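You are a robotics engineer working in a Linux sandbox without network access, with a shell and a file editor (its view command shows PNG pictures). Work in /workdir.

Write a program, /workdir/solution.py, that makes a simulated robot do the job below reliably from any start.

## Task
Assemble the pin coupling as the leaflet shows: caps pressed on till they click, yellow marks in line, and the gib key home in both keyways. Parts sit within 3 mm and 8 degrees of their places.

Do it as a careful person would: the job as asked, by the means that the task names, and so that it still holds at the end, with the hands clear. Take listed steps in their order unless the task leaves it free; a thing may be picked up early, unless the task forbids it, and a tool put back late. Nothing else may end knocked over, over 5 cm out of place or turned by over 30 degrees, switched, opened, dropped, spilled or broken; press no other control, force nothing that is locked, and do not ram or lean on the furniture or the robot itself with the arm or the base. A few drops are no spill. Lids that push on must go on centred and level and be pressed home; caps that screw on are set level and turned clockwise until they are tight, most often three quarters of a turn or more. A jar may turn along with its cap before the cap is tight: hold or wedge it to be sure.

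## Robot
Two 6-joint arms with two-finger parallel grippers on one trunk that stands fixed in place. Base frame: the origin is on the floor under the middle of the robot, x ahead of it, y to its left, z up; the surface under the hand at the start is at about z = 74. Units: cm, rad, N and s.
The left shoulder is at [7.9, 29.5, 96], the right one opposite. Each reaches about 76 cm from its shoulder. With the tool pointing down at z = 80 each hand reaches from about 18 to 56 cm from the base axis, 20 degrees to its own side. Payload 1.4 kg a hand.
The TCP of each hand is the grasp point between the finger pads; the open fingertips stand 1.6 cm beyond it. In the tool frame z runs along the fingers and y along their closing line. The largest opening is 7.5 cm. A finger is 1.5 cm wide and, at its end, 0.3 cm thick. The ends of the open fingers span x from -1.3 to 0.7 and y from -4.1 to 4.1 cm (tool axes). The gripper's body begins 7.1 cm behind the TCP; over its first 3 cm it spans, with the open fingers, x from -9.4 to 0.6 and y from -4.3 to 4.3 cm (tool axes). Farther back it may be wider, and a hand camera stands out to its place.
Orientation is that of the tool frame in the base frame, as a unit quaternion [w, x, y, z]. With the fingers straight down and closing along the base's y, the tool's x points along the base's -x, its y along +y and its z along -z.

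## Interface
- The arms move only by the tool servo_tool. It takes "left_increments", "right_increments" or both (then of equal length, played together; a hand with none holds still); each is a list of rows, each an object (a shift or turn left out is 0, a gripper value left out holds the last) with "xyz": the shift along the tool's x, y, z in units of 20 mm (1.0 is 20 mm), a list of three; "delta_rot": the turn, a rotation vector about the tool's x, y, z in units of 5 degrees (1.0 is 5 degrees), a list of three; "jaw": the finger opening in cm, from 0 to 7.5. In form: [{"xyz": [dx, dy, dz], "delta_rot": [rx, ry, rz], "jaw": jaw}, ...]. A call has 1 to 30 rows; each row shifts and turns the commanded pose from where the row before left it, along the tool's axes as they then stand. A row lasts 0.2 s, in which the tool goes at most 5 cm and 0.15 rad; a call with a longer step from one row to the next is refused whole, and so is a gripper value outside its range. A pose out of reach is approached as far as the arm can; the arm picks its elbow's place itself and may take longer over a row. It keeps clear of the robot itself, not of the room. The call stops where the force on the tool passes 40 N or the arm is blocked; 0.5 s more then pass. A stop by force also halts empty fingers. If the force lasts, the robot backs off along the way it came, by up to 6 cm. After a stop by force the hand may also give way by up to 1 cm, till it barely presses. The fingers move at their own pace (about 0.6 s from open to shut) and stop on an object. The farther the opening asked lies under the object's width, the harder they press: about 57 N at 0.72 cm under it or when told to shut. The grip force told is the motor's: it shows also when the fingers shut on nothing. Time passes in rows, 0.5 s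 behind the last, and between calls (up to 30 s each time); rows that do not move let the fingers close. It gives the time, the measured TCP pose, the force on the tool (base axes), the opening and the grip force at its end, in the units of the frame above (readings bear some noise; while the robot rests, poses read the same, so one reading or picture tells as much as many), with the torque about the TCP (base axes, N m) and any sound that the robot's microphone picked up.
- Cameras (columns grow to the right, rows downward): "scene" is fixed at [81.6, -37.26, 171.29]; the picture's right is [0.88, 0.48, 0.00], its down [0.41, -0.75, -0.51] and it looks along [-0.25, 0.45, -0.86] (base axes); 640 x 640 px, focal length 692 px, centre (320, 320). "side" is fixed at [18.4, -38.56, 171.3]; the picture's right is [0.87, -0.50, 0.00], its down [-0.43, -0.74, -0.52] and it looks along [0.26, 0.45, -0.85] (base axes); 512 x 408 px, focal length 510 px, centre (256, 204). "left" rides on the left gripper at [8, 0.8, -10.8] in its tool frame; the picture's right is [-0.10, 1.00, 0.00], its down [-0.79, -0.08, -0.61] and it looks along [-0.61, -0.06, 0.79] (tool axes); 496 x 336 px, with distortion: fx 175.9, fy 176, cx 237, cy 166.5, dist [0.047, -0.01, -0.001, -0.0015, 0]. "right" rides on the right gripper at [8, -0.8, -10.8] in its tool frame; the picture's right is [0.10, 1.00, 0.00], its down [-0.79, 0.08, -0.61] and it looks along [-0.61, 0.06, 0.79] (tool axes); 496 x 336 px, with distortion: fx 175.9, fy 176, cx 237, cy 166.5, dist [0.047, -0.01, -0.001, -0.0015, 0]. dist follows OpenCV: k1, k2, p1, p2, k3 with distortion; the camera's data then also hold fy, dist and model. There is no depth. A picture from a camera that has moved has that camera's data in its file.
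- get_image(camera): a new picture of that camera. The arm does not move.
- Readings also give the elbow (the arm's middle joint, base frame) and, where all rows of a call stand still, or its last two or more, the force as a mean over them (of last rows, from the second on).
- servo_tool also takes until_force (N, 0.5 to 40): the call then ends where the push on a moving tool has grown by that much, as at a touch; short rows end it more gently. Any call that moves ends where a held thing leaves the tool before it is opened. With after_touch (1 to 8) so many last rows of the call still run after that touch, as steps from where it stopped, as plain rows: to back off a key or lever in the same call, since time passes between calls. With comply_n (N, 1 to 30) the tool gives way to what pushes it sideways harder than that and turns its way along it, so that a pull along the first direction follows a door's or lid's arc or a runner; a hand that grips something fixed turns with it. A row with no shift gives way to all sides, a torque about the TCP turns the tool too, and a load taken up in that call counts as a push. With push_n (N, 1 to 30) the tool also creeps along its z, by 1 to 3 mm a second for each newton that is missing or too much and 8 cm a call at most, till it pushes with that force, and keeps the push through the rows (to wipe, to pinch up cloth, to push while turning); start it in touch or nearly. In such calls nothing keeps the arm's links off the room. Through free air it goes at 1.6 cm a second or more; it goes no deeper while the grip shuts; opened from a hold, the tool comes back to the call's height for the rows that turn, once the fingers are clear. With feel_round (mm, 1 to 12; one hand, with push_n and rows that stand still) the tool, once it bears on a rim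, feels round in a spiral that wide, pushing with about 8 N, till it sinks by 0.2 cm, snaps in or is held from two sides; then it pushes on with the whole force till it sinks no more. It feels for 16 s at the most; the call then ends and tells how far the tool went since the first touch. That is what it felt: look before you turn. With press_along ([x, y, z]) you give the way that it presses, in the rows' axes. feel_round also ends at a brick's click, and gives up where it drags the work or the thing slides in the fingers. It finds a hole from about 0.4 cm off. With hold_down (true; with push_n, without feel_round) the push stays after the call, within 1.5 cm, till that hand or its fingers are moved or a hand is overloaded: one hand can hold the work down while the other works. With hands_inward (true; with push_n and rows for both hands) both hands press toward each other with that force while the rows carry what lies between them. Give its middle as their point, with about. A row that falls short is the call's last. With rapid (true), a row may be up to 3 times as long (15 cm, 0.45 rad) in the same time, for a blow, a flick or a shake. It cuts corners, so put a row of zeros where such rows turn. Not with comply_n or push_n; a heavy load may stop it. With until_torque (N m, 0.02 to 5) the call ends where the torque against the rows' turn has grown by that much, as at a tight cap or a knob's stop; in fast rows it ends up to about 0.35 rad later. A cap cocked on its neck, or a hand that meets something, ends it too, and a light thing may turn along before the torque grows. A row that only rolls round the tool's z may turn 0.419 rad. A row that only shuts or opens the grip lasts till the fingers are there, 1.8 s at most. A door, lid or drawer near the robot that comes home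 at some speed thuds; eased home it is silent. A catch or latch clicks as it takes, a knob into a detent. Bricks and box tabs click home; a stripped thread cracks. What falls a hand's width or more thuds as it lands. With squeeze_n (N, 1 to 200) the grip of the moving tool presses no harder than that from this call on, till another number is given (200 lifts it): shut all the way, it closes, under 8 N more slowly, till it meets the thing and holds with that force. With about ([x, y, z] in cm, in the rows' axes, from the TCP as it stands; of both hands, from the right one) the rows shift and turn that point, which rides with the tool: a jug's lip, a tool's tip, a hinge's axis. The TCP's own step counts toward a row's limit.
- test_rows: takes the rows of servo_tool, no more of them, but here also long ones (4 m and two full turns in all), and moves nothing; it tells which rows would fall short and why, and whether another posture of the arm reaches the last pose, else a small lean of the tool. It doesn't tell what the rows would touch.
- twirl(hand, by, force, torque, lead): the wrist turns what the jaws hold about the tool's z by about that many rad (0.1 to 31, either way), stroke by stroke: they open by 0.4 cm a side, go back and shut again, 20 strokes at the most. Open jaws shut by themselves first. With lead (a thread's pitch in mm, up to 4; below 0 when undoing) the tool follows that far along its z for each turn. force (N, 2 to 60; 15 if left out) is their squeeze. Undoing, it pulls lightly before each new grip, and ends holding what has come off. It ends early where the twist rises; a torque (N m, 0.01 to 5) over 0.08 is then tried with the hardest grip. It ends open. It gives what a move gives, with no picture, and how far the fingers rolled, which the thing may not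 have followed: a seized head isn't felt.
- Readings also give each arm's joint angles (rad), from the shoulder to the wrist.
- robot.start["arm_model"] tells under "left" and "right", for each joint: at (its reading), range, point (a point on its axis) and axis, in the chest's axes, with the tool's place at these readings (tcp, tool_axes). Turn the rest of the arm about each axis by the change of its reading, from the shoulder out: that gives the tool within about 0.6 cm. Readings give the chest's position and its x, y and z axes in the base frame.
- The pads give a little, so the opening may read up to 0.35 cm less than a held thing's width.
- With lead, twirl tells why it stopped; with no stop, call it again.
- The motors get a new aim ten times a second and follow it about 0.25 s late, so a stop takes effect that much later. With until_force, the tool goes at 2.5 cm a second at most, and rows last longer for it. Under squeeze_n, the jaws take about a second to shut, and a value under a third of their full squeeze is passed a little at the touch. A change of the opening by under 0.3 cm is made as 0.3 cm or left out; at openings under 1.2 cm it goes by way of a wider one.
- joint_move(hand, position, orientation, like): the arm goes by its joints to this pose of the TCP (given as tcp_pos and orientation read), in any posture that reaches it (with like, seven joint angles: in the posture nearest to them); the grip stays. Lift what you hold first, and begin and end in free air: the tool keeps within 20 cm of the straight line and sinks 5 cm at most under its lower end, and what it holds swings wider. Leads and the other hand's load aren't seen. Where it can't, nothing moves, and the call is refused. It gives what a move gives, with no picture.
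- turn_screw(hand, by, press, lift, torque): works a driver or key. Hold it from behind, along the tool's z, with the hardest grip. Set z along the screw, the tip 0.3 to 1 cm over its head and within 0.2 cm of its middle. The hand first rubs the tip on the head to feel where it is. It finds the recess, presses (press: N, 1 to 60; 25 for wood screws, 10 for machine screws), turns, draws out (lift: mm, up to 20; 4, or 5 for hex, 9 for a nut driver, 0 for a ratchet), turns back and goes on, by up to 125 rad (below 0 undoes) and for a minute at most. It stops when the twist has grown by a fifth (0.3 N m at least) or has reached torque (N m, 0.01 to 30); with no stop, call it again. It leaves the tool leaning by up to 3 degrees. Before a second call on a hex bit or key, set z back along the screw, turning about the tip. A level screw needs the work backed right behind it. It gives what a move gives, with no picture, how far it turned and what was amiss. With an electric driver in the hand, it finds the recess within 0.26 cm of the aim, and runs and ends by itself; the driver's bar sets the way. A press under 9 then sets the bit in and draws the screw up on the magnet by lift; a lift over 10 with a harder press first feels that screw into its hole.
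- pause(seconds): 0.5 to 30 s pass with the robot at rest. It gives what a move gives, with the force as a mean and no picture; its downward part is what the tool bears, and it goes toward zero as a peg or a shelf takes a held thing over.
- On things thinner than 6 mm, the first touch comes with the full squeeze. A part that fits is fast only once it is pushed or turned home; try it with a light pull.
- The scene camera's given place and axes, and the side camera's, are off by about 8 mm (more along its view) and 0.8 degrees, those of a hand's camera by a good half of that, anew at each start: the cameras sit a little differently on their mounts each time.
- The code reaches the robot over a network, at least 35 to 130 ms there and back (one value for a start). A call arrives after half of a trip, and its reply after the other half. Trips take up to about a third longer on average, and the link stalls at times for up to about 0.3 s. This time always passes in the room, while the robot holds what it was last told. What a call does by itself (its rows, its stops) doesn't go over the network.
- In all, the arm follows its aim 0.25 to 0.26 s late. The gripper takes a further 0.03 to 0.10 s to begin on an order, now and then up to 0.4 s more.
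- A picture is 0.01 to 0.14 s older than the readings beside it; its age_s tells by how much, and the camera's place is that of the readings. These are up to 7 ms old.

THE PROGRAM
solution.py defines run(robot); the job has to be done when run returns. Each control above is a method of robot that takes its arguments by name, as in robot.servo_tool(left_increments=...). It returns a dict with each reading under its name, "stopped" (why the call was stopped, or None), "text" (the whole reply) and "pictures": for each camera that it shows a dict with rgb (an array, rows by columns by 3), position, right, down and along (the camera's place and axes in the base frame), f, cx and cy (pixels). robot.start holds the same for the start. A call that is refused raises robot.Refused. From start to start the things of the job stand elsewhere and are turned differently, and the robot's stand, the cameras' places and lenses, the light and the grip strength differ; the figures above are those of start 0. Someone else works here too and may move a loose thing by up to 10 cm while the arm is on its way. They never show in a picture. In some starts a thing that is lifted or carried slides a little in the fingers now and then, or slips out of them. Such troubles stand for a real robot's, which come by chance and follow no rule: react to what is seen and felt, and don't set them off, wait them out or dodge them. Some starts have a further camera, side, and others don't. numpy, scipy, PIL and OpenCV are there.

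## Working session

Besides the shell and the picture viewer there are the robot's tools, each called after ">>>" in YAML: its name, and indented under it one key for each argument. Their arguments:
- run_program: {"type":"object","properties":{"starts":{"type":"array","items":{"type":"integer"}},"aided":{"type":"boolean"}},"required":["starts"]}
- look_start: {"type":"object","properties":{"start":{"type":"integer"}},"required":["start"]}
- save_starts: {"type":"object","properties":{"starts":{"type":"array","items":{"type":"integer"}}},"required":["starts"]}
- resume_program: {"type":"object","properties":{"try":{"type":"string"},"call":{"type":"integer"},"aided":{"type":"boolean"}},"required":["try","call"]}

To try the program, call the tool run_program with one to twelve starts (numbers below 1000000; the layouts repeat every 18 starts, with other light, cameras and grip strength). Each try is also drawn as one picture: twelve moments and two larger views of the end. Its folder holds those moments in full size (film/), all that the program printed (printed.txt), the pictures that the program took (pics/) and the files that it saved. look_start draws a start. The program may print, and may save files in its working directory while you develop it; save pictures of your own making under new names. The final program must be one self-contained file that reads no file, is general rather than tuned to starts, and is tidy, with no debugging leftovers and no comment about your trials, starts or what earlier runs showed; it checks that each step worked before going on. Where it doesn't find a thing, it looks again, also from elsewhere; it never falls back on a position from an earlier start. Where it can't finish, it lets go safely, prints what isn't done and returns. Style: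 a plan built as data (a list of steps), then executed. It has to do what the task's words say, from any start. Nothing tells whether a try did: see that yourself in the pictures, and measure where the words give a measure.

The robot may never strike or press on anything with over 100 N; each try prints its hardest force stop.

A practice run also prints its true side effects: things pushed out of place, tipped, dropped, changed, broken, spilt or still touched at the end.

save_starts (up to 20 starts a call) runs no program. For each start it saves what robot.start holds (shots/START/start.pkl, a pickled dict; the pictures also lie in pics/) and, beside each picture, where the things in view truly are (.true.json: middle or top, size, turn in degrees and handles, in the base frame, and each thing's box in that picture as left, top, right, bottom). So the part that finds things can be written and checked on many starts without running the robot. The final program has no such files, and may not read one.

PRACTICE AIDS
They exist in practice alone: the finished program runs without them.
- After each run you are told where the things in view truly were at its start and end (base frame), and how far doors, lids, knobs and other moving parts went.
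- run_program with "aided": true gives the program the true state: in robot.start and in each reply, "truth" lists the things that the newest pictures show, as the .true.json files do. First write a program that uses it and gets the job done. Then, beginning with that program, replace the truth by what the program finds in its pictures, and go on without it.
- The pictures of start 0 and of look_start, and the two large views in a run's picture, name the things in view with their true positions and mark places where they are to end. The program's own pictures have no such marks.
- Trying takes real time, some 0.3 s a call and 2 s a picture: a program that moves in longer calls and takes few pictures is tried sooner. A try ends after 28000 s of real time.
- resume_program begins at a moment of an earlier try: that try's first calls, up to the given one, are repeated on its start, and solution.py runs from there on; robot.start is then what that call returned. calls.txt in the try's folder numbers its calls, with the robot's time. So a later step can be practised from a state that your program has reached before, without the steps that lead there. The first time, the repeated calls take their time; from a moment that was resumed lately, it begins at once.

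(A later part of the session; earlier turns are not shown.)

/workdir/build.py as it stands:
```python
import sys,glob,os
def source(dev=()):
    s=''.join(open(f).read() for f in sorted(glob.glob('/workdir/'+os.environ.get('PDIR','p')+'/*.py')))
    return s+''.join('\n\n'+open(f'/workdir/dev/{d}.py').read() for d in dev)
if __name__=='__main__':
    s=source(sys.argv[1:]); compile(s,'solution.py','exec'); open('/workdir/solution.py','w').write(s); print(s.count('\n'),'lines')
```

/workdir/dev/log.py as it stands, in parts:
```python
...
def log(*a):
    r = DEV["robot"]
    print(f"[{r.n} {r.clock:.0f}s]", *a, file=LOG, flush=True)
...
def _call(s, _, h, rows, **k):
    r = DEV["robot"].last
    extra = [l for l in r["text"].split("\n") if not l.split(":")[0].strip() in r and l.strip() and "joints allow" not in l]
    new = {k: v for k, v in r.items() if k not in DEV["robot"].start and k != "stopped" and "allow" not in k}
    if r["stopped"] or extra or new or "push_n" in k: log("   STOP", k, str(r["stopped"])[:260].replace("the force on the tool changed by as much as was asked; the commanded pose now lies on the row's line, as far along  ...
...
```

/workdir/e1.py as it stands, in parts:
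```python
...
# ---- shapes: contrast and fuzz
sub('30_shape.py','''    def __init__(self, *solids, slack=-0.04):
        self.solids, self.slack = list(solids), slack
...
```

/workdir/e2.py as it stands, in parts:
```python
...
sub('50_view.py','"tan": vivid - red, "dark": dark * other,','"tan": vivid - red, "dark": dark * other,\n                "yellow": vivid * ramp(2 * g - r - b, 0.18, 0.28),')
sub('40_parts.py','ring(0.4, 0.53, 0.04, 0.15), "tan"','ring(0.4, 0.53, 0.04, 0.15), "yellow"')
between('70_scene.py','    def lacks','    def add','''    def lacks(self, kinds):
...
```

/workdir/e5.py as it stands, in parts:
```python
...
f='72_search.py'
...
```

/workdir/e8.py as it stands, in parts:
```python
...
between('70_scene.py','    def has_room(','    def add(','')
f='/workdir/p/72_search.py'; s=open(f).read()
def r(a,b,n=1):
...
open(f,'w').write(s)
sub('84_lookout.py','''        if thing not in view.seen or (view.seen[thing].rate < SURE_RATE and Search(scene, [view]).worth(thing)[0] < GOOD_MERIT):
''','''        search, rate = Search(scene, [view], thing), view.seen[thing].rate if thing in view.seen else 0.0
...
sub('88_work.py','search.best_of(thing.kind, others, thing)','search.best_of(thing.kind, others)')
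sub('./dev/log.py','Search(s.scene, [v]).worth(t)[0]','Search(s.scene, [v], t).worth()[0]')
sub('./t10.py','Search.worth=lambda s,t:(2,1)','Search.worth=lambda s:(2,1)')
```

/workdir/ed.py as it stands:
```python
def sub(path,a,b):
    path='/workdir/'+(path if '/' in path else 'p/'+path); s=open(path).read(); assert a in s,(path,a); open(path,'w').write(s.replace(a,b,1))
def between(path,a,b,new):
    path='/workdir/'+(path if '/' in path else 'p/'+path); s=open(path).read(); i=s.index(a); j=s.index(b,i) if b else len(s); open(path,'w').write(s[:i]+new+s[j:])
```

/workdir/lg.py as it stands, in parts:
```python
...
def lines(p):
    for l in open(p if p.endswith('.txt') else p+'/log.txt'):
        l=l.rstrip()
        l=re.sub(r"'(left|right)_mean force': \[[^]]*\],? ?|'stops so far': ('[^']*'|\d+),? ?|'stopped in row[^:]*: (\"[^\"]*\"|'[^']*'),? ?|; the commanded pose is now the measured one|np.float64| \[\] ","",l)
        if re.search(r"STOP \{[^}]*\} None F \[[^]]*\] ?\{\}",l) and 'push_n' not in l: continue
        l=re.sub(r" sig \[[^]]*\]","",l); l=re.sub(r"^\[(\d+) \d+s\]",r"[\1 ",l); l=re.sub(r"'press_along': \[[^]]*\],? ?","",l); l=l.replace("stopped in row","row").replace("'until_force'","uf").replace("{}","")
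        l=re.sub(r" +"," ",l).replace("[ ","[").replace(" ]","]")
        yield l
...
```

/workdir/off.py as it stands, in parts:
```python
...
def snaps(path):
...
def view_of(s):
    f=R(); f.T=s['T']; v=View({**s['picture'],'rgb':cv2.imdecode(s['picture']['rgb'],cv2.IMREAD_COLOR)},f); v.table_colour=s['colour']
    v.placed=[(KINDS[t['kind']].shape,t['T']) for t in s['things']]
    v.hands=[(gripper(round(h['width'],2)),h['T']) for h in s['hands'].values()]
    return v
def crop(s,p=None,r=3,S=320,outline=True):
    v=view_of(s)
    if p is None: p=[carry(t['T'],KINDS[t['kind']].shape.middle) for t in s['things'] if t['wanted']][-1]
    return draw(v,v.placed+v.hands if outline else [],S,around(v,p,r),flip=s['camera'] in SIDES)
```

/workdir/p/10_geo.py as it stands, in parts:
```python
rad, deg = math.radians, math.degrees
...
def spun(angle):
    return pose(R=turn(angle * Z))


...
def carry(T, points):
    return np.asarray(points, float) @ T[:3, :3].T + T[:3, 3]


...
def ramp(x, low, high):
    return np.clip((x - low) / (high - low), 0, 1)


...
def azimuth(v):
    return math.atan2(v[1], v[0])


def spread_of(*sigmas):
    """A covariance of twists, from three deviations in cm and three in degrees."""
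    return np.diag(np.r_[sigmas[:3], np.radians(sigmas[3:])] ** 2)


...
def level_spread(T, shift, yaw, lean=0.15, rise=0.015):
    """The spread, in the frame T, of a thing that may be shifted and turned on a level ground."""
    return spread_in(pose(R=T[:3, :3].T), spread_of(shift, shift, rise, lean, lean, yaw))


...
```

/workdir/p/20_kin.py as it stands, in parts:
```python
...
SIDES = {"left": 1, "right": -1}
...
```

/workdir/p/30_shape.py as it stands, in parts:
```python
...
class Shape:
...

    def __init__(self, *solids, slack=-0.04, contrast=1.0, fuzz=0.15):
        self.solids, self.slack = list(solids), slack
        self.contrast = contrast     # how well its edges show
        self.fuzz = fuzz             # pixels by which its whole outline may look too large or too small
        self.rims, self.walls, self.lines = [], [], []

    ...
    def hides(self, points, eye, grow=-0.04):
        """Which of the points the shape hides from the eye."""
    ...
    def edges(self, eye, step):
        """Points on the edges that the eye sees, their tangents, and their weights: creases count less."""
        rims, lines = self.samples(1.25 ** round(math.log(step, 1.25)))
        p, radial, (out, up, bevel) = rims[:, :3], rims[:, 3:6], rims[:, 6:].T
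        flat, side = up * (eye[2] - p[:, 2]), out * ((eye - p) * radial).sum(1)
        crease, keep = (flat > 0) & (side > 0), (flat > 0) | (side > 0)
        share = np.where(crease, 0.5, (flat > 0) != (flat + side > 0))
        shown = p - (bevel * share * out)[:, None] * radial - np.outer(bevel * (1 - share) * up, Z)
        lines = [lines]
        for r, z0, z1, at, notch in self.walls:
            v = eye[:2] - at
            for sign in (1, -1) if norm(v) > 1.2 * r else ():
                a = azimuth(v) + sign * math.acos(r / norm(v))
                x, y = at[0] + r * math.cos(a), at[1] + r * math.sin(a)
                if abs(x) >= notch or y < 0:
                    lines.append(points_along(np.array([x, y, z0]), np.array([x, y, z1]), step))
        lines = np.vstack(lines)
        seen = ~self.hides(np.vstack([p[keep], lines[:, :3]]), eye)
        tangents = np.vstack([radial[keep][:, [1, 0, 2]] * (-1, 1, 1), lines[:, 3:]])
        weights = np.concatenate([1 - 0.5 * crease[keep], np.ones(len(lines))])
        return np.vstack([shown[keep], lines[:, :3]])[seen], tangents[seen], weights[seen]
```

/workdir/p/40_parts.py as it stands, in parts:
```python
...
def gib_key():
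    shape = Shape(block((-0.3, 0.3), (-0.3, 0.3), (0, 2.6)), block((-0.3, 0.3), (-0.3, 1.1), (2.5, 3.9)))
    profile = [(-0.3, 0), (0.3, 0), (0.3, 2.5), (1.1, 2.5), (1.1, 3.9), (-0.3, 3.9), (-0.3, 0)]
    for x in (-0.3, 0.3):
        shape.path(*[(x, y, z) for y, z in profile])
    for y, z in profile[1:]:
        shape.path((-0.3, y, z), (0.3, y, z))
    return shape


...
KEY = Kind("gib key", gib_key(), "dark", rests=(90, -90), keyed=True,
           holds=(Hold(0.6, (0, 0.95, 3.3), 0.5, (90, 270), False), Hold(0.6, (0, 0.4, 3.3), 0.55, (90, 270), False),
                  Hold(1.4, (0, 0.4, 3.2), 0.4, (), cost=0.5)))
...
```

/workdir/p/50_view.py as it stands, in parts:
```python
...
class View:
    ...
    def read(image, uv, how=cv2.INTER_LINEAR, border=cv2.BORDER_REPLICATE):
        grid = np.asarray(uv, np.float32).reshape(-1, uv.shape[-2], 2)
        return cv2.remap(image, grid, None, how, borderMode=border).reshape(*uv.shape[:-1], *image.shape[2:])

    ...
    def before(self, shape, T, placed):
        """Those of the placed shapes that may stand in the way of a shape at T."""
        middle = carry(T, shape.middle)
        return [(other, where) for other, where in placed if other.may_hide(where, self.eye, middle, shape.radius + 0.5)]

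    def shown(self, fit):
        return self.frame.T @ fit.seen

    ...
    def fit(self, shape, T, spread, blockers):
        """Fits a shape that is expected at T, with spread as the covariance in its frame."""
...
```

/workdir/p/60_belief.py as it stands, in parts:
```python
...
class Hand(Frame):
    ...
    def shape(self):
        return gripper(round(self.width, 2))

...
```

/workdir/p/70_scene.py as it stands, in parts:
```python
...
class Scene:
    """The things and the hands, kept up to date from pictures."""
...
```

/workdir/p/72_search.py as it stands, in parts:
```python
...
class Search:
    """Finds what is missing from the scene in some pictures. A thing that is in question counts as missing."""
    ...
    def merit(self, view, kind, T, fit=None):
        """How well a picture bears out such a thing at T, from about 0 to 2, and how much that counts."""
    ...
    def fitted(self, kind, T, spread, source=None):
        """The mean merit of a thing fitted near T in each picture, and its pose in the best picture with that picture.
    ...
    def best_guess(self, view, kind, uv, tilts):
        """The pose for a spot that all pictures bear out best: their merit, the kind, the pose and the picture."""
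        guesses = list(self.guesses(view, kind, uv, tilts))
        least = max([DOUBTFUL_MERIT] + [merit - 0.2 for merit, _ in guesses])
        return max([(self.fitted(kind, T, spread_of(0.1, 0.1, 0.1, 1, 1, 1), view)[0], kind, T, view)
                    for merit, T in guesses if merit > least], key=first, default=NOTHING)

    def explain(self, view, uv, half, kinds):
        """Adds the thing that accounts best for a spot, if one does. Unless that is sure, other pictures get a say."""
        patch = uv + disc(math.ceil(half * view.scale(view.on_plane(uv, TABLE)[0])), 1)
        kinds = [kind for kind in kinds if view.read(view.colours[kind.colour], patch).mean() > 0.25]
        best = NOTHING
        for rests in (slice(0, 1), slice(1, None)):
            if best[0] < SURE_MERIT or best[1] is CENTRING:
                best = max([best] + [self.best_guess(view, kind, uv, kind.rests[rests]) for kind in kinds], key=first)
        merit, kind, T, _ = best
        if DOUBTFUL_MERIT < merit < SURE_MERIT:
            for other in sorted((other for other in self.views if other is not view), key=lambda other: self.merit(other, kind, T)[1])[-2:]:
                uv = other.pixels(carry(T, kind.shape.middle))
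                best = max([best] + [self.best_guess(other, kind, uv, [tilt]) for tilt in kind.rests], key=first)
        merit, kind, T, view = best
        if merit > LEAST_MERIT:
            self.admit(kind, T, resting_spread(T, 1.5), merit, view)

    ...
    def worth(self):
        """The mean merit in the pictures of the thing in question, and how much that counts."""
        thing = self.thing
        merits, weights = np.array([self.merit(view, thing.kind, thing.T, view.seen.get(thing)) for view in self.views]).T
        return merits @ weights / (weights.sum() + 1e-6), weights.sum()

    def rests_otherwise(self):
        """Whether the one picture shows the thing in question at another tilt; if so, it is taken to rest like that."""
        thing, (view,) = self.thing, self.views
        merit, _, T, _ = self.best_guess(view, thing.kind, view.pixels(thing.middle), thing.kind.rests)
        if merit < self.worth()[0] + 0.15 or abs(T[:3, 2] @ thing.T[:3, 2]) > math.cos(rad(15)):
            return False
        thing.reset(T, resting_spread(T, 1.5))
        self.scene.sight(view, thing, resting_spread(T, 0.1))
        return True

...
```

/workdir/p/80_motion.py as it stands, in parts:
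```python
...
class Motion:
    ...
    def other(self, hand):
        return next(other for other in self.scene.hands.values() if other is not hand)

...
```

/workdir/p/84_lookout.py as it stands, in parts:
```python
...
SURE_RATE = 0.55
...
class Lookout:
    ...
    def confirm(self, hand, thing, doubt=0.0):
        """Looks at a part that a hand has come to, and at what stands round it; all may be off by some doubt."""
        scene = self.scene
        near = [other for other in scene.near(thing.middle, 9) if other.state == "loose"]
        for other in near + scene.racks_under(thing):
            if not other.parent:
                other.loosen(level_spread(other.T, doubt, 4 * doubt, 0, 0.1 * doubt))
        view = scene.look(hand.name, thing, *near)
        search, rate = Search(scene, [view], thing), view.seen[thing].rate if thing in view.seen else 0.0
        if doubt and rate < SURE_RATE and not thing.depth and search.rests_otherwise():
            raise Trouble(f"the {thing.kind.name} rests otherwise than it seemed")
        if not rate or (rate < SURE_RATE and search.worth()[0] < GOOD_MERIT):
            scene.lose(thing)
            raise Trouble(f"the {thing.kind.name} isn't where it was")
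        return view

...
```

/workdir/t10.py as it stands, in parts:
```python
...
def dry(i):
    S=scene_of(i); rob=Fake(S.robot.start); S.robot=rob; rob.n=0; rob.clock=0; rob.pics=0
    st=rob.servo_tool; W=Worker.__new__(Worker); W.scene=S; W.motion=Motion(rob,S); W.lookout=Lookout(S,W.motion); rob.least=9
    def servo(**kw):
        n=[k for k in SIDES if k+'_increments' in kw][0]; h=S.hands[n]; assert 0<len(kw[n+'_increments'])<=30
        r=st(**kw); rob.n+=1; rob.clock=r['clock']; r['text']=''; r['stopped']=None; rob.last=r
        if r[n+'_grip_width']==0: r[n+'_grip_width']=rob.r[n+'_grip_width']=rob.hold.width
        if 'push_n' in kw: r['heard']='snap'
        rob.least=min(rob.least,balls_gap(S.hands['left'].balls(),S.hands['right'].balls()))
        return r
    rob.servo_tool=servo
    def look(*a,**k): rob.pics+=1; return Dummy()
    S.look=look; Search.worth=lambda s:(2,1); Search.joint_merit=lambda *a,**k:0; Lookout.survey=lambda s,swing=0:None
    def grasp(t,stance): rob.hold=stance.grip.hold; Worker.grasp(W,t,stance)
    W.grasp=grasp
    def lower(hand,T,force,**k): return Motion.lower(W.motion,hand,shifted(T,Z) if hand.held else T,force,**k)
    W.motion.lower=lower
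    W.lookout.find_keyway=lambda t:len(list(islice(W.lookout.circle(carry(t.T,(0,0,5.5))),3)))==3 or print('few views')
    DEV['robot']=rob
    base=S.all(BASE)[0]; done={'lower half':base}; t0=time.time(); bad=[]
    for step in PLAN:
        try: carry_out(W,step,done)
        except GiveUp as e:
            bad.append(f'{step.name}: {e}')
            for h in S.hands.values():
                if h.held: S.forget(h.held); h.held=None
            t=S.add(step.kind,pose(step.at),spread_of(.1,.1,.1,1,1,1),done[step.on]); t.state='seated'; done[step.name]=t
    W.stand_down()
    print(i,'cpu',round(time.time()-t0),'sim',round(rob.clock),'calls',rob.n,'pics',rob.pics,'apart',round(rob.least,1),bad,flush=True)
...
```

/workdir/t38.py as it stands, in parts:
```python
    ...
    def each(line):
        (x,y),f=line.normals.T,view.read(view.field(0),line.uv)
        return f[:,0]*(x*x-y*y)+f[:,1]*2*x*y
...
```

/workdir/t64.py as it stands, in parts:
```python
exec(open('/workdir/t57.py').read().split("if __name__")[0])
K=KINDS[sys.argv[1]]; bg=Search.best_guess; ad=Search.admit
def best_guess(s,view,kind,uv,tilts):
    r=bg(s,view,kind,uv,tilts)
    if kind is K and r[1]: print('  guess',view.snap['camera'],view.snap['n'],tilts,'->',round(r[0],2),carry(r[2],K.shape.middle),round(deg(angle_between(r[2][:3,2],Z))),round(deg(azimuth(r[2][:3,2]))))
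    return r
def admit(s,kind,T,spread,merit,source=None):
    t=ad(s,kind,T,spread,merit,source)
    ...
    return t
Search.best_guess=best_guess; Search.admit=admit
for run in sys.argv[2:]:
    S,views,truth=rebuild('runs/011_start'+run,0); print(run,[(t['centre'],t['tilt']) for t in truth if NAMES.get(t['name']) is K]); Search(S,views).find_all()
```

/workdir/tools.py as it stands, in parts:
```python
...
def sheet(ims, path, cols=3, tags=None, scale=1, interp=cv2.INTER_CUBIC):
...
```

View /workdir/v/a.png

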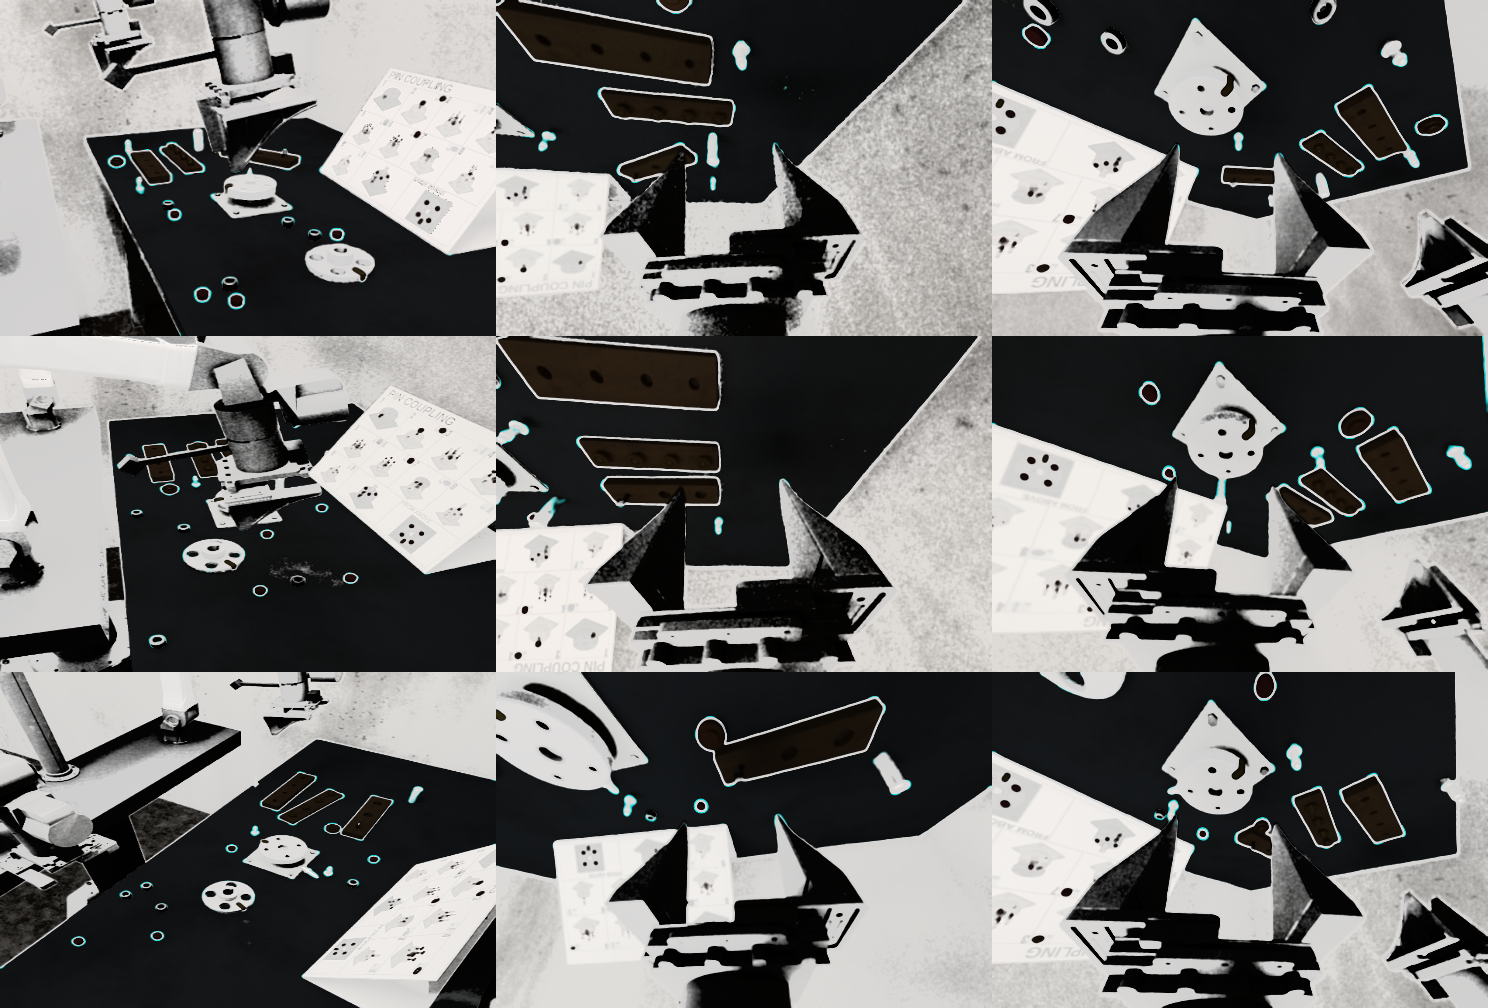

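```bash
cd /workdir && python3 - <<'E'
from ed import *
between('50_view.py','        warmth = 2 * r - g - b\n',' "any": other','''        other = np.maximum(ramp(2 * r - g - b, 0.09, 0.19), ramp(shade, 0.9, 1.2))
        maps = {"warmth": 2 * r - g - b,''')
E
sed -n '/def colours/,/return/p' p/50_view.py; python3 t64.py pin 69 | cut -c1-200 | head -50
```

```text
    def colours(self):
        """For each colour's name, how surely each pixel has it; "any" is all that is not the table.
        "warmth" tells how much less blue than the table it is."""
        r, g, b = np.moveaxis(np.log(cv2.GaussianBlur(self.rgb, (0, 0), 0.8) * (110 / self.table_colour) + 8), -1, 0)
        shade, hue = math.log(118) - (r + g + b) / 3, (g - b) / np.maximum(r - b, 0.3)
        glare = (self.rgb[..., 0] > 250) * ramp(self.rgb[..., 0] - self.rgb[..., 2], 20, 40)
        vivid = np.maximum(ramp(r - b, 0.42, 0.62), glare)
        red = vivid * ramp(r - g - 0.6 * (r - b), 0.0, 0.12)
        dark = (1 - vivid) * ramp(shade, 0.55, 0.85)
        other = np.maximum(ramp(2 * r - g - b, 0.09, 0.19), ramp(shade, 0.9, 1.2))
        maps = {"warmth": 2 * r - g - b, "any": other, "red": red, "tan": vivid - red, "dark": dark * other,
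                "yellow": vivid * ramp(hue, 0.61, 0.645), "grey": other * (1 - vivid) * ramp(shade, 1.2, 0.9)}
        return {name: m.astype(np.float32) for name, m in maps.items()}
69 [([32.8, 11.5, 76.2], 0), ([71.1, 38.1, 76.2], 0), ([35.9, 38.9, 76.2], 0), ([55.0, 8.6, 76.2], 0)]
  guess scene 24 (0,) -> 0.86 [ 35.44 -29.25  76.25] 0 27
  guess scene 24 (0,) -> 0.16 [ 36.33 -12.87  76.25] 0 -66
  guess scene 24 (98.5, 78) -> 0.2 [ 36.14 -11.25  75.1 ] 76 174
  guess scene 24 (0,) -> 0.8 [ 54.09 -20.77  76.25] 0 2
  guess scene 24 (0,) -> 0.81 [ 52.49 -14.56  76.25] 0 -5
  guess scene 24 (0,) -> 0.07 [53.52 38.6  76.25] 0 163
  guess scene 24 (98.5, 78) -> 0.12 [53.76 41.61 75.25] 71 -108
  guess scene 24 (0,) -> 1.49 [55.09  7.27 76.25] 0 2
  guess scene 24 (98.5, 78) -> 0.5 [55.33  7.88 74.88] 95 95
  guess left 3 [0] -> 1.49 [55.08  7.28 76.25] 0 116
  guess left 3 [98.5] -> 0.34 [57.49  7.2  74.75] 99 -1
  guess left 3 [78] -> 0.49 [56.72  7.23 74.79] 84 -2
  guess left 7 [0] -> 1.49 [55.08  7.28 76.25] 0 53
  guess left 7 [98.5] -> 0.53 [56.57  5.36 74.53] 104 -44
  guess left 7 [78] -> 0.52 [56.09  5.84 74.95] 74 138Traceback (most recent call last):
  File "/workdir/t64.py", line 13, in <module>
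    S,views,truth=rebuild('runs/011_start'+run,0); print(run,[(t['centre'],t['tilt']) for t in truth if NAMES.get(t['name']) is K]); Search(S,views).find_all()
                                                                                                                                     ~~~~~~~~~~~~~~~~~~~~~~~~^^
  File "solution.py", line 1507, in find_all
    def hand_gap(self, T, width):
        ^^^^^^^^^^^^^^^^^^^^^^^^^
  File "solution.py", line 1412, in find
    merit, T, view = fit[kind]
            ^^^^^^^^^^^^^^^^^^
  File "solution.py", line 1395, in explain
    votes, weights = votes + weight * (2 * view.read(view.colours["tan"], uv) - 1), weights + weight
    ^^^^^^^^^^^^^^^^^^^^^^^^^^^^^^^^^^^^^^^^^^^^^^^^^^^^^^^^
  File "/workdir/t64.py", line 9, in admit
    if kind is K: print('ADMIT',round(merit,2),t.middle,round(deg(angle_between(t.T[:3,2],Z))),[(v.snap['n'],round(float(m),1),round(float(w),1)) for v in s.views for m,w in [s.merit(v,kind,t.T,t,v.seen.get(t))] if w>.1])
                                                                                                                                                                               ~~~~~~~^^^^^^^^^^^^^^^^^^^^^^^^^^^^
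TypeError: Search.merit() takes from 4 to 5 positional arguments but 6 were given
```

```bash
cd /workdir && python3 - <<'E'
s=open('t64.py').read()
s=s.replace("s.merit(v,kind,t.T,t,v.seen.get(t))","Search(s.scene,[v],t).merit(v,kind,t.T,v.seen.get(t))").replace("if kind is K and r[1]:","if kind is K and r[0]>.9:").replace("    if kind is K: print('ADMIT',","    if kind is K or merit<1.3: print('ADMIT',kind.name,")
s=s.replace("for run in","fg=Scene.forget\nScene.forget=lambda s,t:(print('FORGET',t.kind.name,t.middle,round(t.merit,2)),fg(s,t))\nfor run in")
open('t64.py','w').write(s)
E
python3 t64.py pin 69 | cut -c1-200 | head -50
```

```text
69 [([32.8, 11.5, 76.2], 0), ([71.1, 38.1, 76.2], 0), ([35.9, 38.9, 76.2], 0), ([55.0, 8.6, 76.2], 0)]
ADMIT gib key 1.28 [68.38 16.94 76.46] 1 [(24, 1.4, 0.4), (25, 1.3, 0.3), (3, 1.6, 0.5), (5, 1.0, 0.2), (7, 1.3, 0.4), (9, -0.1, 0.4), (11, 1.3, 0.2), (13, 1.2, 0.2), (17, 1.3, 0.3)]
  guess scene 24 (0,) -> 1.49 [55.09  7.27 76.25] 0 2
  guess left 3 [0] -> 1.49 [55.08  7.28 76.25] 0 116
  guess left 7 [0] -> 1.49 [55.08  7.28 76.25] 0 53
ADMIT pin 1.49 [55.09  7.29 76.24] 0 [(24, 1.6, 1.0), (25, 0.4, 0.1), (3, 1.6, 1.4), (5, 1.3, 0.5), (7, 1.5, 1.4), (11, 1.4, 0.8), (13, 1.6, 0.7), (17, 1.5, 0.7)]
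  guess scene 24 (0,) -> 1.45 [36.53 38.17 76.25] 0 0
  guess left 11 [0] -> 1.45 [36.58 38.15 76.25] 0 -76
  guess left 11 [98.5] -> 1.02 [37.35 38.26 74.77] 98 119
ADMIT pin 1.45 [36.53 38.14 76.25] 0 [(24, 1.5, 0.8), (25, 1.2, 0.5), (11, 1.6, 1.9), (13, 1.2, 0.5)]
  guess scene 24 (0,) -> 1.07 [71.78 36.34 76.25] 0 -46
  guess left 7 [0] -> 1.07 [71.56 36.4  76.25] 0 -168
ADMIT pin 1.07 [71.77 36.44 76.24] 0 [(24, 1.4, 0.8), (5, 1.2, 0.4), (7, 1.4, 0.9), (9, -0.2, 0.6), (11, 1.2, 0.3), (13, 1.2, 0.2), (17, 1.3, 0.4)]
ADMIT shaft 1.18 [33.08 10.78 77.1 ] 0 [(25, 1.3, 0.7), (5, 1.1, 1.7), (13, 1.0, 1.7), (15, 1.3, 0.9)]
FORGET shaft [33.08 10.78 77.1 ] 1.18
```

```bash
cd /workdir && cat > e10.py <<'E'
from ed import *
sub('72_search.py','''                best = max([best] + [self.best_guess(other, kind, uv, [tilt]) for tilt in kind.rests], key=first)
        merit, kind, T, view = best''','''                best = max([best] + [self.best_guess(other, each, uv, [tilt]) for each in kinds for tilt in each.rests], key=first)
        merit, kind, T, view = best''')
sub('72_search.py','''        return max([(self.fitted(kind, T, spread_of(0.1, 0.1, 0.1, 1, 1, 1), view)[0], kind, T, view)''',
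'''        return max([(self.fitted(kind, T, spread_of(0.1, 0.1, 0.1, 1, 1, 1), view)[0] - 0.08 * (T[2, 2] < 0.99), kind, T, view)''')
sub('72_search.py','''        if merit < self.worth()[0] + 0.15 or abs(T[:3, 2] @ thing.T[:3, 2]) > math.cos(rad(15)):
            return False''','''        if merit < self.worth()[0] + 0.08:
            return False
        alike = T[:3, 2] @ thing.T[:3, 2]
        if (abs(alike) if thing.kind.two_way else alike) > math.cos(rad(15)):
            return False''')
sub('84_lookout.py','if doubt and rate < SURE_RATE and not thing.depth and search','if doubt and not thing.depth and search')
E
python3 e10.py; (timeout 560 python3 t57.py 011_start{55,58,61} > /tmp/d1.txt 2>&1 &) ; timeout 560 python3 t57.py 011_start{66,69,64}; sleep 5; cat /tmp/d1.txt; sed -i 's/Search.joint_merit=/Search.rests_otherwise=lambda s:False; Search.joint_merit=/' t10.py; python3 t10.py 3 & python3 t10.py 9; wait
```

```text
011_start66 12 17 s worst 0.55 lack {} ['tilt centring piece 0 vs 43'] low [('gib key', 1.28)]
011_start69 12 62 s worst 0.54 lack {} ['yaw gib key -12'] low [('gib key', 1.28), ('pin', 1.07)]
011_start64 12 23 s worst 0.19 lack {} ['yaw gib key -5'] low []
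011_start55 12 34 s worst 0.26 lack {} ['yaw gib key 6'] low [('pin', 1.23), ('pin', 1.1)]
011_start58 12 41 s worst 0.97 lack {} ['tilt pin 100 vs 75'] low [('pin', 1.08)]
011_start61 12 26 s worst 0.44 lack {} ['yaw gib key -15'] low [('gib key', 1.23)]
9 cpu 17 sim 451 calls 276 pics 308 apart 5.5 []
3 cpu 20 sim 491 calls 286 pics 298 apart 5.6 []
```

```bash
cd /workdir && cat t35.py | head -20; for r in 57 60 61 62; do echo == $r;  sed -n '/STEP gib key/,$p' runs/011_start$r/log.txt | grep -E "PICK|PUT|TROUBLE|FAILED|confirm|insert|picked|40 N|AGAIN" | cut -c1-135 | head -26; done
```

```text
"the pictures at which a confirm failed"
exec(open('/workdir/off.py').read())
import re,glob,os
ims=[];tags=[]
for p in sys.argv[1:]:
    if not os.path.exists(p+'/snap.pkl'): continue
    L=open(p+'/log.txt').read().split('\n'); ss=None
    for i,l in enumerate(L):
        m=re.match(r"\[(\d+) .*forget (.*) \[(.*)\]",l)
        if m and any("isn't where" in x or 'missed' in x for x in L[i+1:i+8]) and not 'forget' in L[i-1]:
            ss=ss or snaps(p); n=int(m[1]); pos=np.array(m[3].split(),float)
            s=[s for s in ss if s['n']<=n and s['camera'] in SIDES][-1]
            t=min(s['things'],key=lambda t:norm(t['T'][:3,3]-pos)); k=KINDS[t['kind']]; c=carry(t['T'],k.shape.middle)
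            if pos[2]<73 or norm(pos[:2]-[28,0])<1: continue
            if not view_of(s).shows(view_of(s).pixels(c)): continue
            tr=min(s['truth'],key=lambda x:norm(c-x['centre']))
            if sum(x.startswith(p[-2:]) and k.name[:4] in x for x in tags)>1: continue
            ims.append(crop(s,c,4.5,260)); tags.append(f"{p[-2:]}:{n} {k.name[:4]} {t['fit'] and round(t['fit'][1],2)} {tr['name'][:8]} {norm(c-tr['centre']):.1f}")
sheet(ims,'v/a.png',6,tags)
== 57
[1264 1440s] PICK gib key [57.3   7.65 74.53]  right tilt 35 head 54 open 3.56 cost 4.3
[1265 1444s]    STOP {} None F [ 1.6 -0.9  1.9] [] {'stops so far': '1, the hardest at 40 N'}
[1266 1446s]    STOP {} None F [-3.1 -2.6  3.8] [] {'stops so far': '1, the hardest at 40 N'}
[1267 1446s]    TROUBLE the gib key isn't where it was
[1268 1450s]    STOP {} None F [4.5 1.6 4.2] [] {'stops so far': '1, the hardest at 40 N'}
[1269 1453s]    STOP {} None F [-5.6  1.8 -0.3] [] {'stops so far': '1, the hardest at 40 N'}
[1271 1456s]    STOP {} None F [ 1.2 -0.2  0.5] [] {'stops so far': '1, the hardest at 40 N'}
[1272 1459s]    STOP {} None F [-2.7 -2.9  3. ] [] {'stops so far': '1, the hardest at 40 N'}
[1274 1462s]    STOP {} None F [3.3 0.8 4.7] [] {'stops so far': '1, the hardest at 40 N'}
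[1276 1462s] PICK gib key [57.24  7.63 74.54]  right tilt 35 head 56 open 3.56 cost 4.6
[1277 1469s]    STOP {} None F [6.1 4.2 2.3] [] {'stops so far': '1, the hardest at 40 N'}
[1278 1469s]    TROUBLE the gib key isn't where it was
[1279 1473s]    STOP {} None F [3.5 1.4 3.7] [] {'stops so far': '1, the hardest at 40 N'}
[1280 1476s]    STOP {} None F [-6.7  1.6 -1.1] [] {'stops so far': '1, the hardest at 40 N'}
[1282 1479s]    STOP {} None F [ 0.9 -0.5  1. ] [] {'stops so far': '1, the hardest at 40 N'}
[1283 1482s]    STOP {} None F [-2.9 -2.5  1.2] [] {'stops so far': '1, the hardest at 40 N'}
[1285 1486s]    STOP {} None F [4.9 1.6 4.2] [] {'stops so far': '1, the hardest at 40 N'}
[1288 1491s]    STOP {} None F [-4.4  1.7  0.2] [] {'stops so far': '1, the hardest at 40 N'}
[1290 1494s]    STOP {} None F [ 2.2 -1.9 -0.4] [] {'stops so far': '1, the hardest at 40 N'}
[1292 1496s]    STOP {} None F [-3.  -0.1  0.3] [] {'stops so far': '1, the hardest at 40 N'}
[1294 1498s]    STOP {} None F [-3.4 -0.1  0.3] [] {'stops so far': '1, the hardest at 40 N'}
[1296 1500s]    STOP {} None F [ 2.1 -0.7 -0.2] [] {'stops so far': '1, the hardest at 40 N'}
[1298 1503s]    STOP {} None F [-0.9  0.2  2. ] [] {'stops so far': '1, the hardest at 40 N'}
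[1300 1505s]    STOP {} None F [3.9 1.6 3.5] [] {'stops so far': '1, the hardest at 40 N'}
[1302 1508s]    STOP {} None F [-3.   0.6  2. ] [] {'stops so far': '1, the hardest at 40 N'}
[1304 1510s]    STOP {} None F [-4.   3.6  1.6] [] {'stops so far': '1, the hardest at 40 N'}
== 60
[932 1016s] PICK gib key [62.69 24.57 74.59]  left tilt 35 head 46 open 3.1 cost 2.4
[934 1020s]    TROUBLE the gib key isn't where it was
[939 1026s] PICK gib key [62.67 25.26 74.55]  left tilt 34 head 42 open 3.56 cost 2.6
[941 1033s]   confirm [62.74 25.34 74.54] rate 0.41 sur 3.1 sig [1.36 1.05 0.87]
[943 1034s]   confirm [62.75 25.44 74.53] rate 0.45 sur 2.0 sig [1.15 0.99 0.76]
[952 1041s]  picked w 0.49 F 58.0 grip err mm/deg [ 0.    1.66 -2.35  0.52 -0.    0.  ]
[954 1043s] PUT gib key [42.87 19.1  74.61] (1.4,) pin rack
[964 1056s]  insert -> True {'feel': False}
[970 1061s] PICK gib key [42.89 19.05 74.74]  right tilt 51 head 32 open 2.0 cost 1.4
[973 1067s]   confirm [42.88 19.16 74.74] rate 0.36 sur 3.2 sig [0.18 0.64 0.35]
[975 1069s]   confirm [42.86 19.19 74.74] rate 0.37 sur 2.1 sig [0.17 0.54 0.26]
[980 1073s]  picked w 0.45 F 58.2 grip err mm/deg [ 0.    0.55  0.57  0.04 -0.    0.  ]
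[982 1075s] PUT gib key [55.6  -1.86 81.13] (5.9, 2.5) upper half
[990 1086s]    TROUBLE the right hand can't reach that far
[990 1086s] PUT gib key [42.82 19.18 74.65] (1.4,) pin rack
[1014 1110s]  insert -> True {'feel': False}
[1027 1121s] PICK gib key [42.82 19.05 75.07]  right tilt 51 head 31 open 2.0 cost 1.4
[1029 1124s]   confirm [42.92 19.07 75.01] rate 0.28 sur 3.1 sig [0.19 0.68 0.38]
[1031 1126s]    TROUBLE the gib key isn't where it was
[1112 1257s] FAILED gib key no gib key can be found or reached
== 61
[605 678s] PICK gib key [67.44 -3.36 74.5 ]  left tilt 58 head -46 open 2.57 cost 3.7
[607 681s]   confirm [67.53 -3.24 74.48] rate 0.61 sur 10.8 sig [0.83 2.21 0.41]
[609 683s]   confirm [67.63 -3.54 74.49] rate 0.79 sur 2.3 sig [0.4  1.29 0.2 ]
[619 693s]    TROUBLE the fingers missed the gib key
[628 711s] PICK gib key [67.58 -3.33 74.54]  right tilt 53 head 54 open 3.56 cost 3.9
[630 722s]   confirm [67.74 -3.05 74.51] rate 0.57 sur 1.3 sig [1.47 1.52 0.64]
[632 723s]   confirm [67.66 -3.21 74.46] rate 0.63 sur 1.3 sig [1.14 1.23 0.43]
[639 730s]    STOP {'until_force': 14.0} stopped in row 2 (right hand): the force on the tool passed its limit at 40 N (the readings ar
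[641 731s]    STOP {} None F [3.4 0.9 0.7] [] {'left_mean force': [0.13, -0.04, 0.13], 'right_mean force': [6.19, 2.15, -1.23], 'stops 
[642 733s]    STOP {} None F [ 3.6 -0.3 -0.2] [] {'stops so far': '1, the hardest at 40 N'}
[642 733s]    TROUBLE the fingers missed the gib key
[643 737s]    STOP {} None F [-0.5 -2.   2.1] [] {'stops so far': '1, the hardest at 40 N'}
[644 740s]    STOP {} None F [ 2.3 -1.6 -1.5] [] {'stops so far': '1, the hardest at 40 N'}
[646 744s]    STOP {} None F [ 2.1 -0.1 -1.2] [] {'stops so far': '1, the hardest at 40 N'}
[647 747s]    STOP {} None F [-8.5 -5.4 -0.3] [] {'stops so far': '1, the hardest at 40 N'}
[649 750s]    STOP {} None F [-0.3 -2.1  2.3] [] {'stops so far': '1, the hardest at 40 N'}
[651 750s] PICK gib key [67.6  -3.29 74.54]  right tilt 57 head 60 open 3.56 cost 4.1
[652 757s]    STOP {} None F [-5.9 -3.8  1.8] [] {'stops so far': '1, the hardest at 40 N'}
[653 757s]   confirm [67.77 -2.97 74.52] rate 0.61 sur 2.8 sig [1.58 1.86 0.54]
[654 758s]    STOP {} None F [4.2 0.7 0.2] [] {'stops so far': '1, the hardest at 40 N'}
[655 758s]   confirm [67.72 -2.97 74.52] rate 0.63 sur 2.5 sig [1.18 1.33 0.33]
[656 760s]    STOP {'until_force': 14.0} None F [-8.5 -3.6  2.2] [] {'stops so far': '1, the hardest at 40 N'}
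[658 761s]    STOP {'until_force': 14.0} None F [-7.8 -3.3  2.5] [] {'stops so far': '1, the hardest at 40 N'}
[660 763s]    STOP {'squeeze_n': 200} None F [-0.4  0.  -0.3] [] {'left_mean force': [0.86, -0.11, 0.04], 'right_mean force': [-5.55, -
[660 763s]  picked w 0.48 F 54.4 grip err mm/deg [-0.    2.58 -0.15  1.08  0.   -0.  ]
[661 765s]    STOP {} None F [11.9  2.9 -4.5] [] {'stops so far': '1, the hardest at 40 N'}
== 62
[981 1090s] FAILED gib key no gib key can be found or reached
```

```bash
cd /workdir && python3 - <<'E'
from ed import *
sub('./dev/log.py','''and k != "stopped" and "allow" not in k}''','''and k != "stopped" and "allow" not in k and "mean" not in k and "so far" not in k}''')
exec(open('/workdir/off.py').read())
ims=[];tags=[]
for r,ns in ((57,(1267,1278)),(60,(934,941,943,947,950,973,975,1029,1031)),(61,(607,609,611,613,615,630,632,634,636,638))):
    ss=snaps(f'runs/011_start{r}')
    for n in ns:
        s=[s for s in ss if s['n']<=n and s['camera'] in SIDES][-1]
        t=[t for t in s['things'] if t['kind']=='gib key'][0]; c=carry(t['T'],KEY.shape.middle)
        tr=[x for x in s['truth'] if x['name']=='gib key']
        ims.append(crop(s,c,3.2,270)); tags.append(f"{r}:{s['n']} {t['fit'] and round(t['fit'][1],2)} y{deg(azimuth(t['T'][:3,1])):.0f}/{tr and tr[0]['yaw']} t{tr and tr[0]['tilt']}")
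sheet(ims,'v/a.png',7,tags)
E
```

```text
(no output)
```

View /workdir/v/a.png

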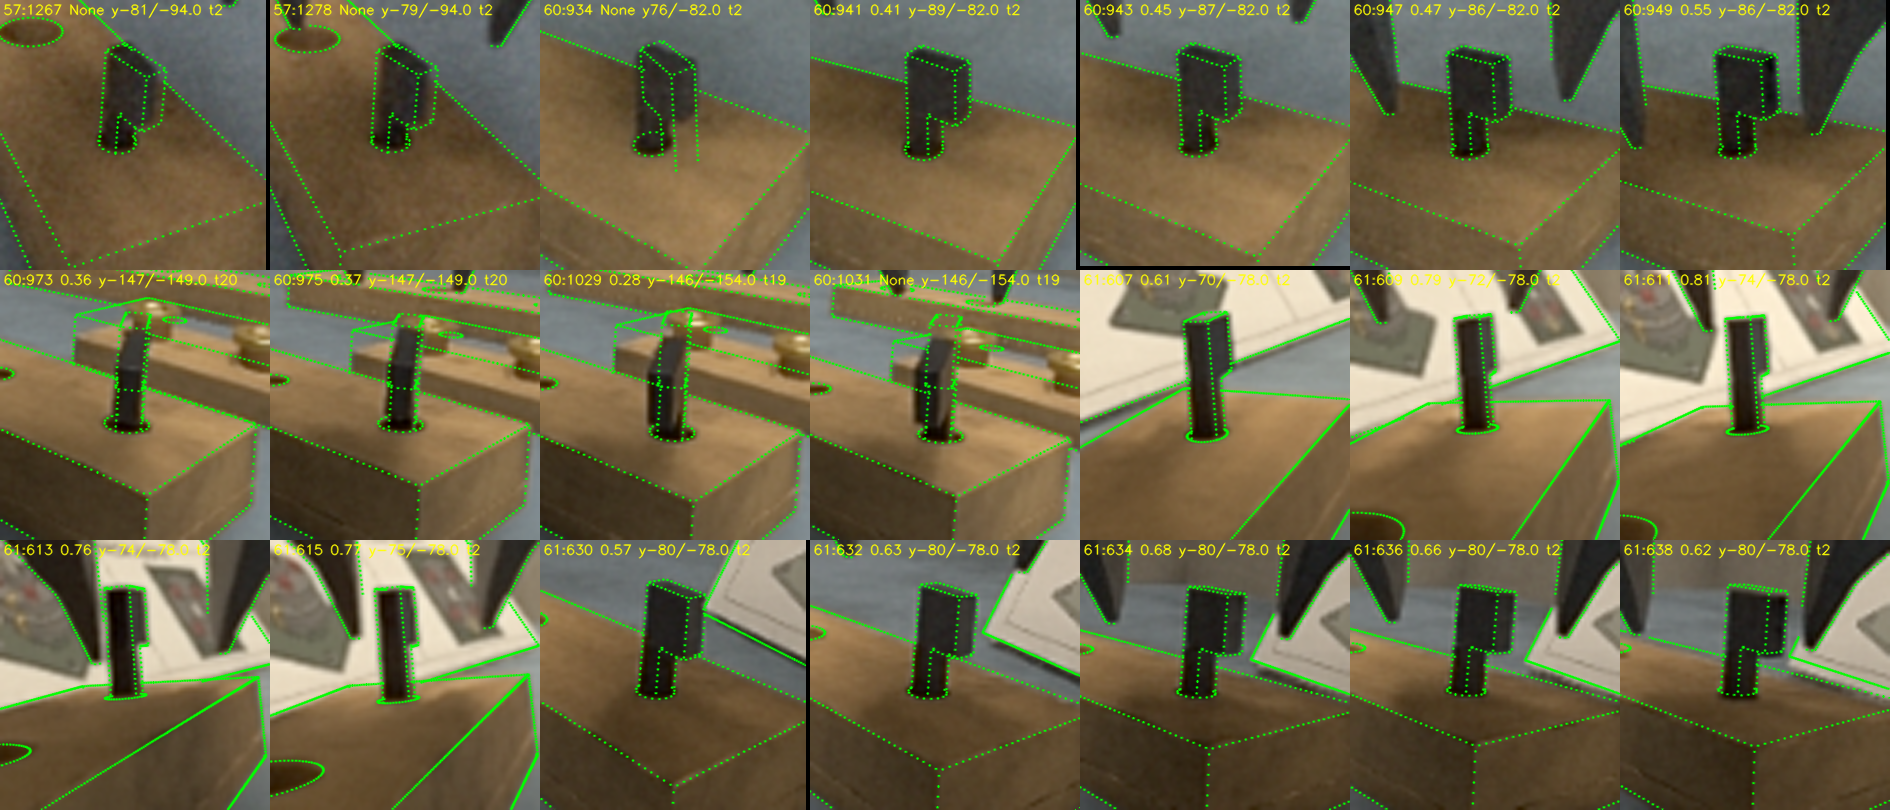

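```bash
cd /workdir && cat > e11.py <<'E'
from ed import *
sub('30_shape.py','contrast=1.0, fuzz=0.15):','contrast=1.0, inner=1.0, fuzz=0.15):')
sub('30_shape.py','''        self.fuzz = fuzz  ''','''        self.inner = inner           # and those of them that lie inside its outline
        self.fuzz = fuzz  ''')
between('30_shape.py','''        return np.vstack([shown[keep], lines[:, :3]])[seen]''','','''        points, weights = np.vstack([shown[keep], lines[:, :3]])[seen], weights[seen]
        if self.inner < 1:
            weights *= np.where(self.hides(points, 2 * points - eye), self.inner, 1)
        return points, tangents[seen], weights
''')
sub('40_parts.py','(2.5, 3.9)))\n','(2.5, 3.9)),\n                  contrast=0.85, inner=0.25)\n')
sub('84_lookout.py','level_spread(other.T, doubt, 4 * doubt, 0, 0.1 * doubt)','level_spread(other.T, doubt, (20 if other.kind is KEY else 4) * doubt, 0, 0.1 * doubt)')
E
python3 e11.py; python3 - <<'E'
exec(open('/workdir/off.py').read())
for r,ns in ((57,(1267,1278)),(60,(941,943,947,973,1029)),(61,(607,609,630,638))):
    ss=snaps(f'runs/011_start{r}')
    for n in ns:
        s=[s for s in ss if s['n']<=n and s['camera'] in SIDES][-1]; v=view_of(s)
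        t=[t for t in s['things'] if t['kind']=='gib key'][0]; tr=[x for x in s['truth'] if x['name']=='gib key'][0]
        bl=[p for p in v.placed+v.hands if p[0] is not KEY.shape]; o=[]
        for d in (-25,-12,0,12,25):
            T=t['T']@spun(rad(d)); f=v.fit(KEY.shape,T,level_spread(T,.6,12,1,.06),v.before(KEY.shape,T,bl))
            o.append(f"{f.rate:.2f}/{deg(azimuth(f.T[:3,1])):.0f}")
        print(r,n,tr['yaw'],o)
E
```

```text
57 1267 -94.0 ['0.72/-98', '0.72/-97', '0.72/-96', '0.40/-69', '0.38/-68']
57 1278 -94.0 ['0.75/-96', '0.75/-95', '0.75/-95', '0.42/-71', '0.39/-64']
60 941 -82.0 ['0.69/-90', '0.72/-84', '0.73/-82', '0.72/-78', '0.73/-74']
60 943 -82.0 ['0.71/-90', '0.73/-85', '0.73/-83', '0.74/-81', '0.72/-75']
60 947 -82.0 ['0.77/-87', '0.77/-85', '0.76/-84', '0.75/-81', '0.74/-73']
60 973 -149.0 ['0.40/180', '0.40/-171', '0.71/-145', '0.57/-143', '0.36/-115']
60 1029 -154.0 ['0.41/-175', '0.29/-162', '0.34/-153', '0.35/-135', '0.22/-106']
61 607 -78.0 ['0.75/-77', '0.77/-76', '0.76/-75', '0.67/-74', '0.38/-44']
61 609 -78.0 ['0.80/-77', '0.94/-77', '0.94/-77', '0.71/-59', '0.77/-52']
61 630 -78.0 ['0.80/-82', '0.80/-81', '0.80/-80', '0.79/-79', '0.68/-58']
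61 638 -78.0 ['0.90/-84', '0.90/-83', '0.90/-82', '0.88/-81', '0.80/-48']
```

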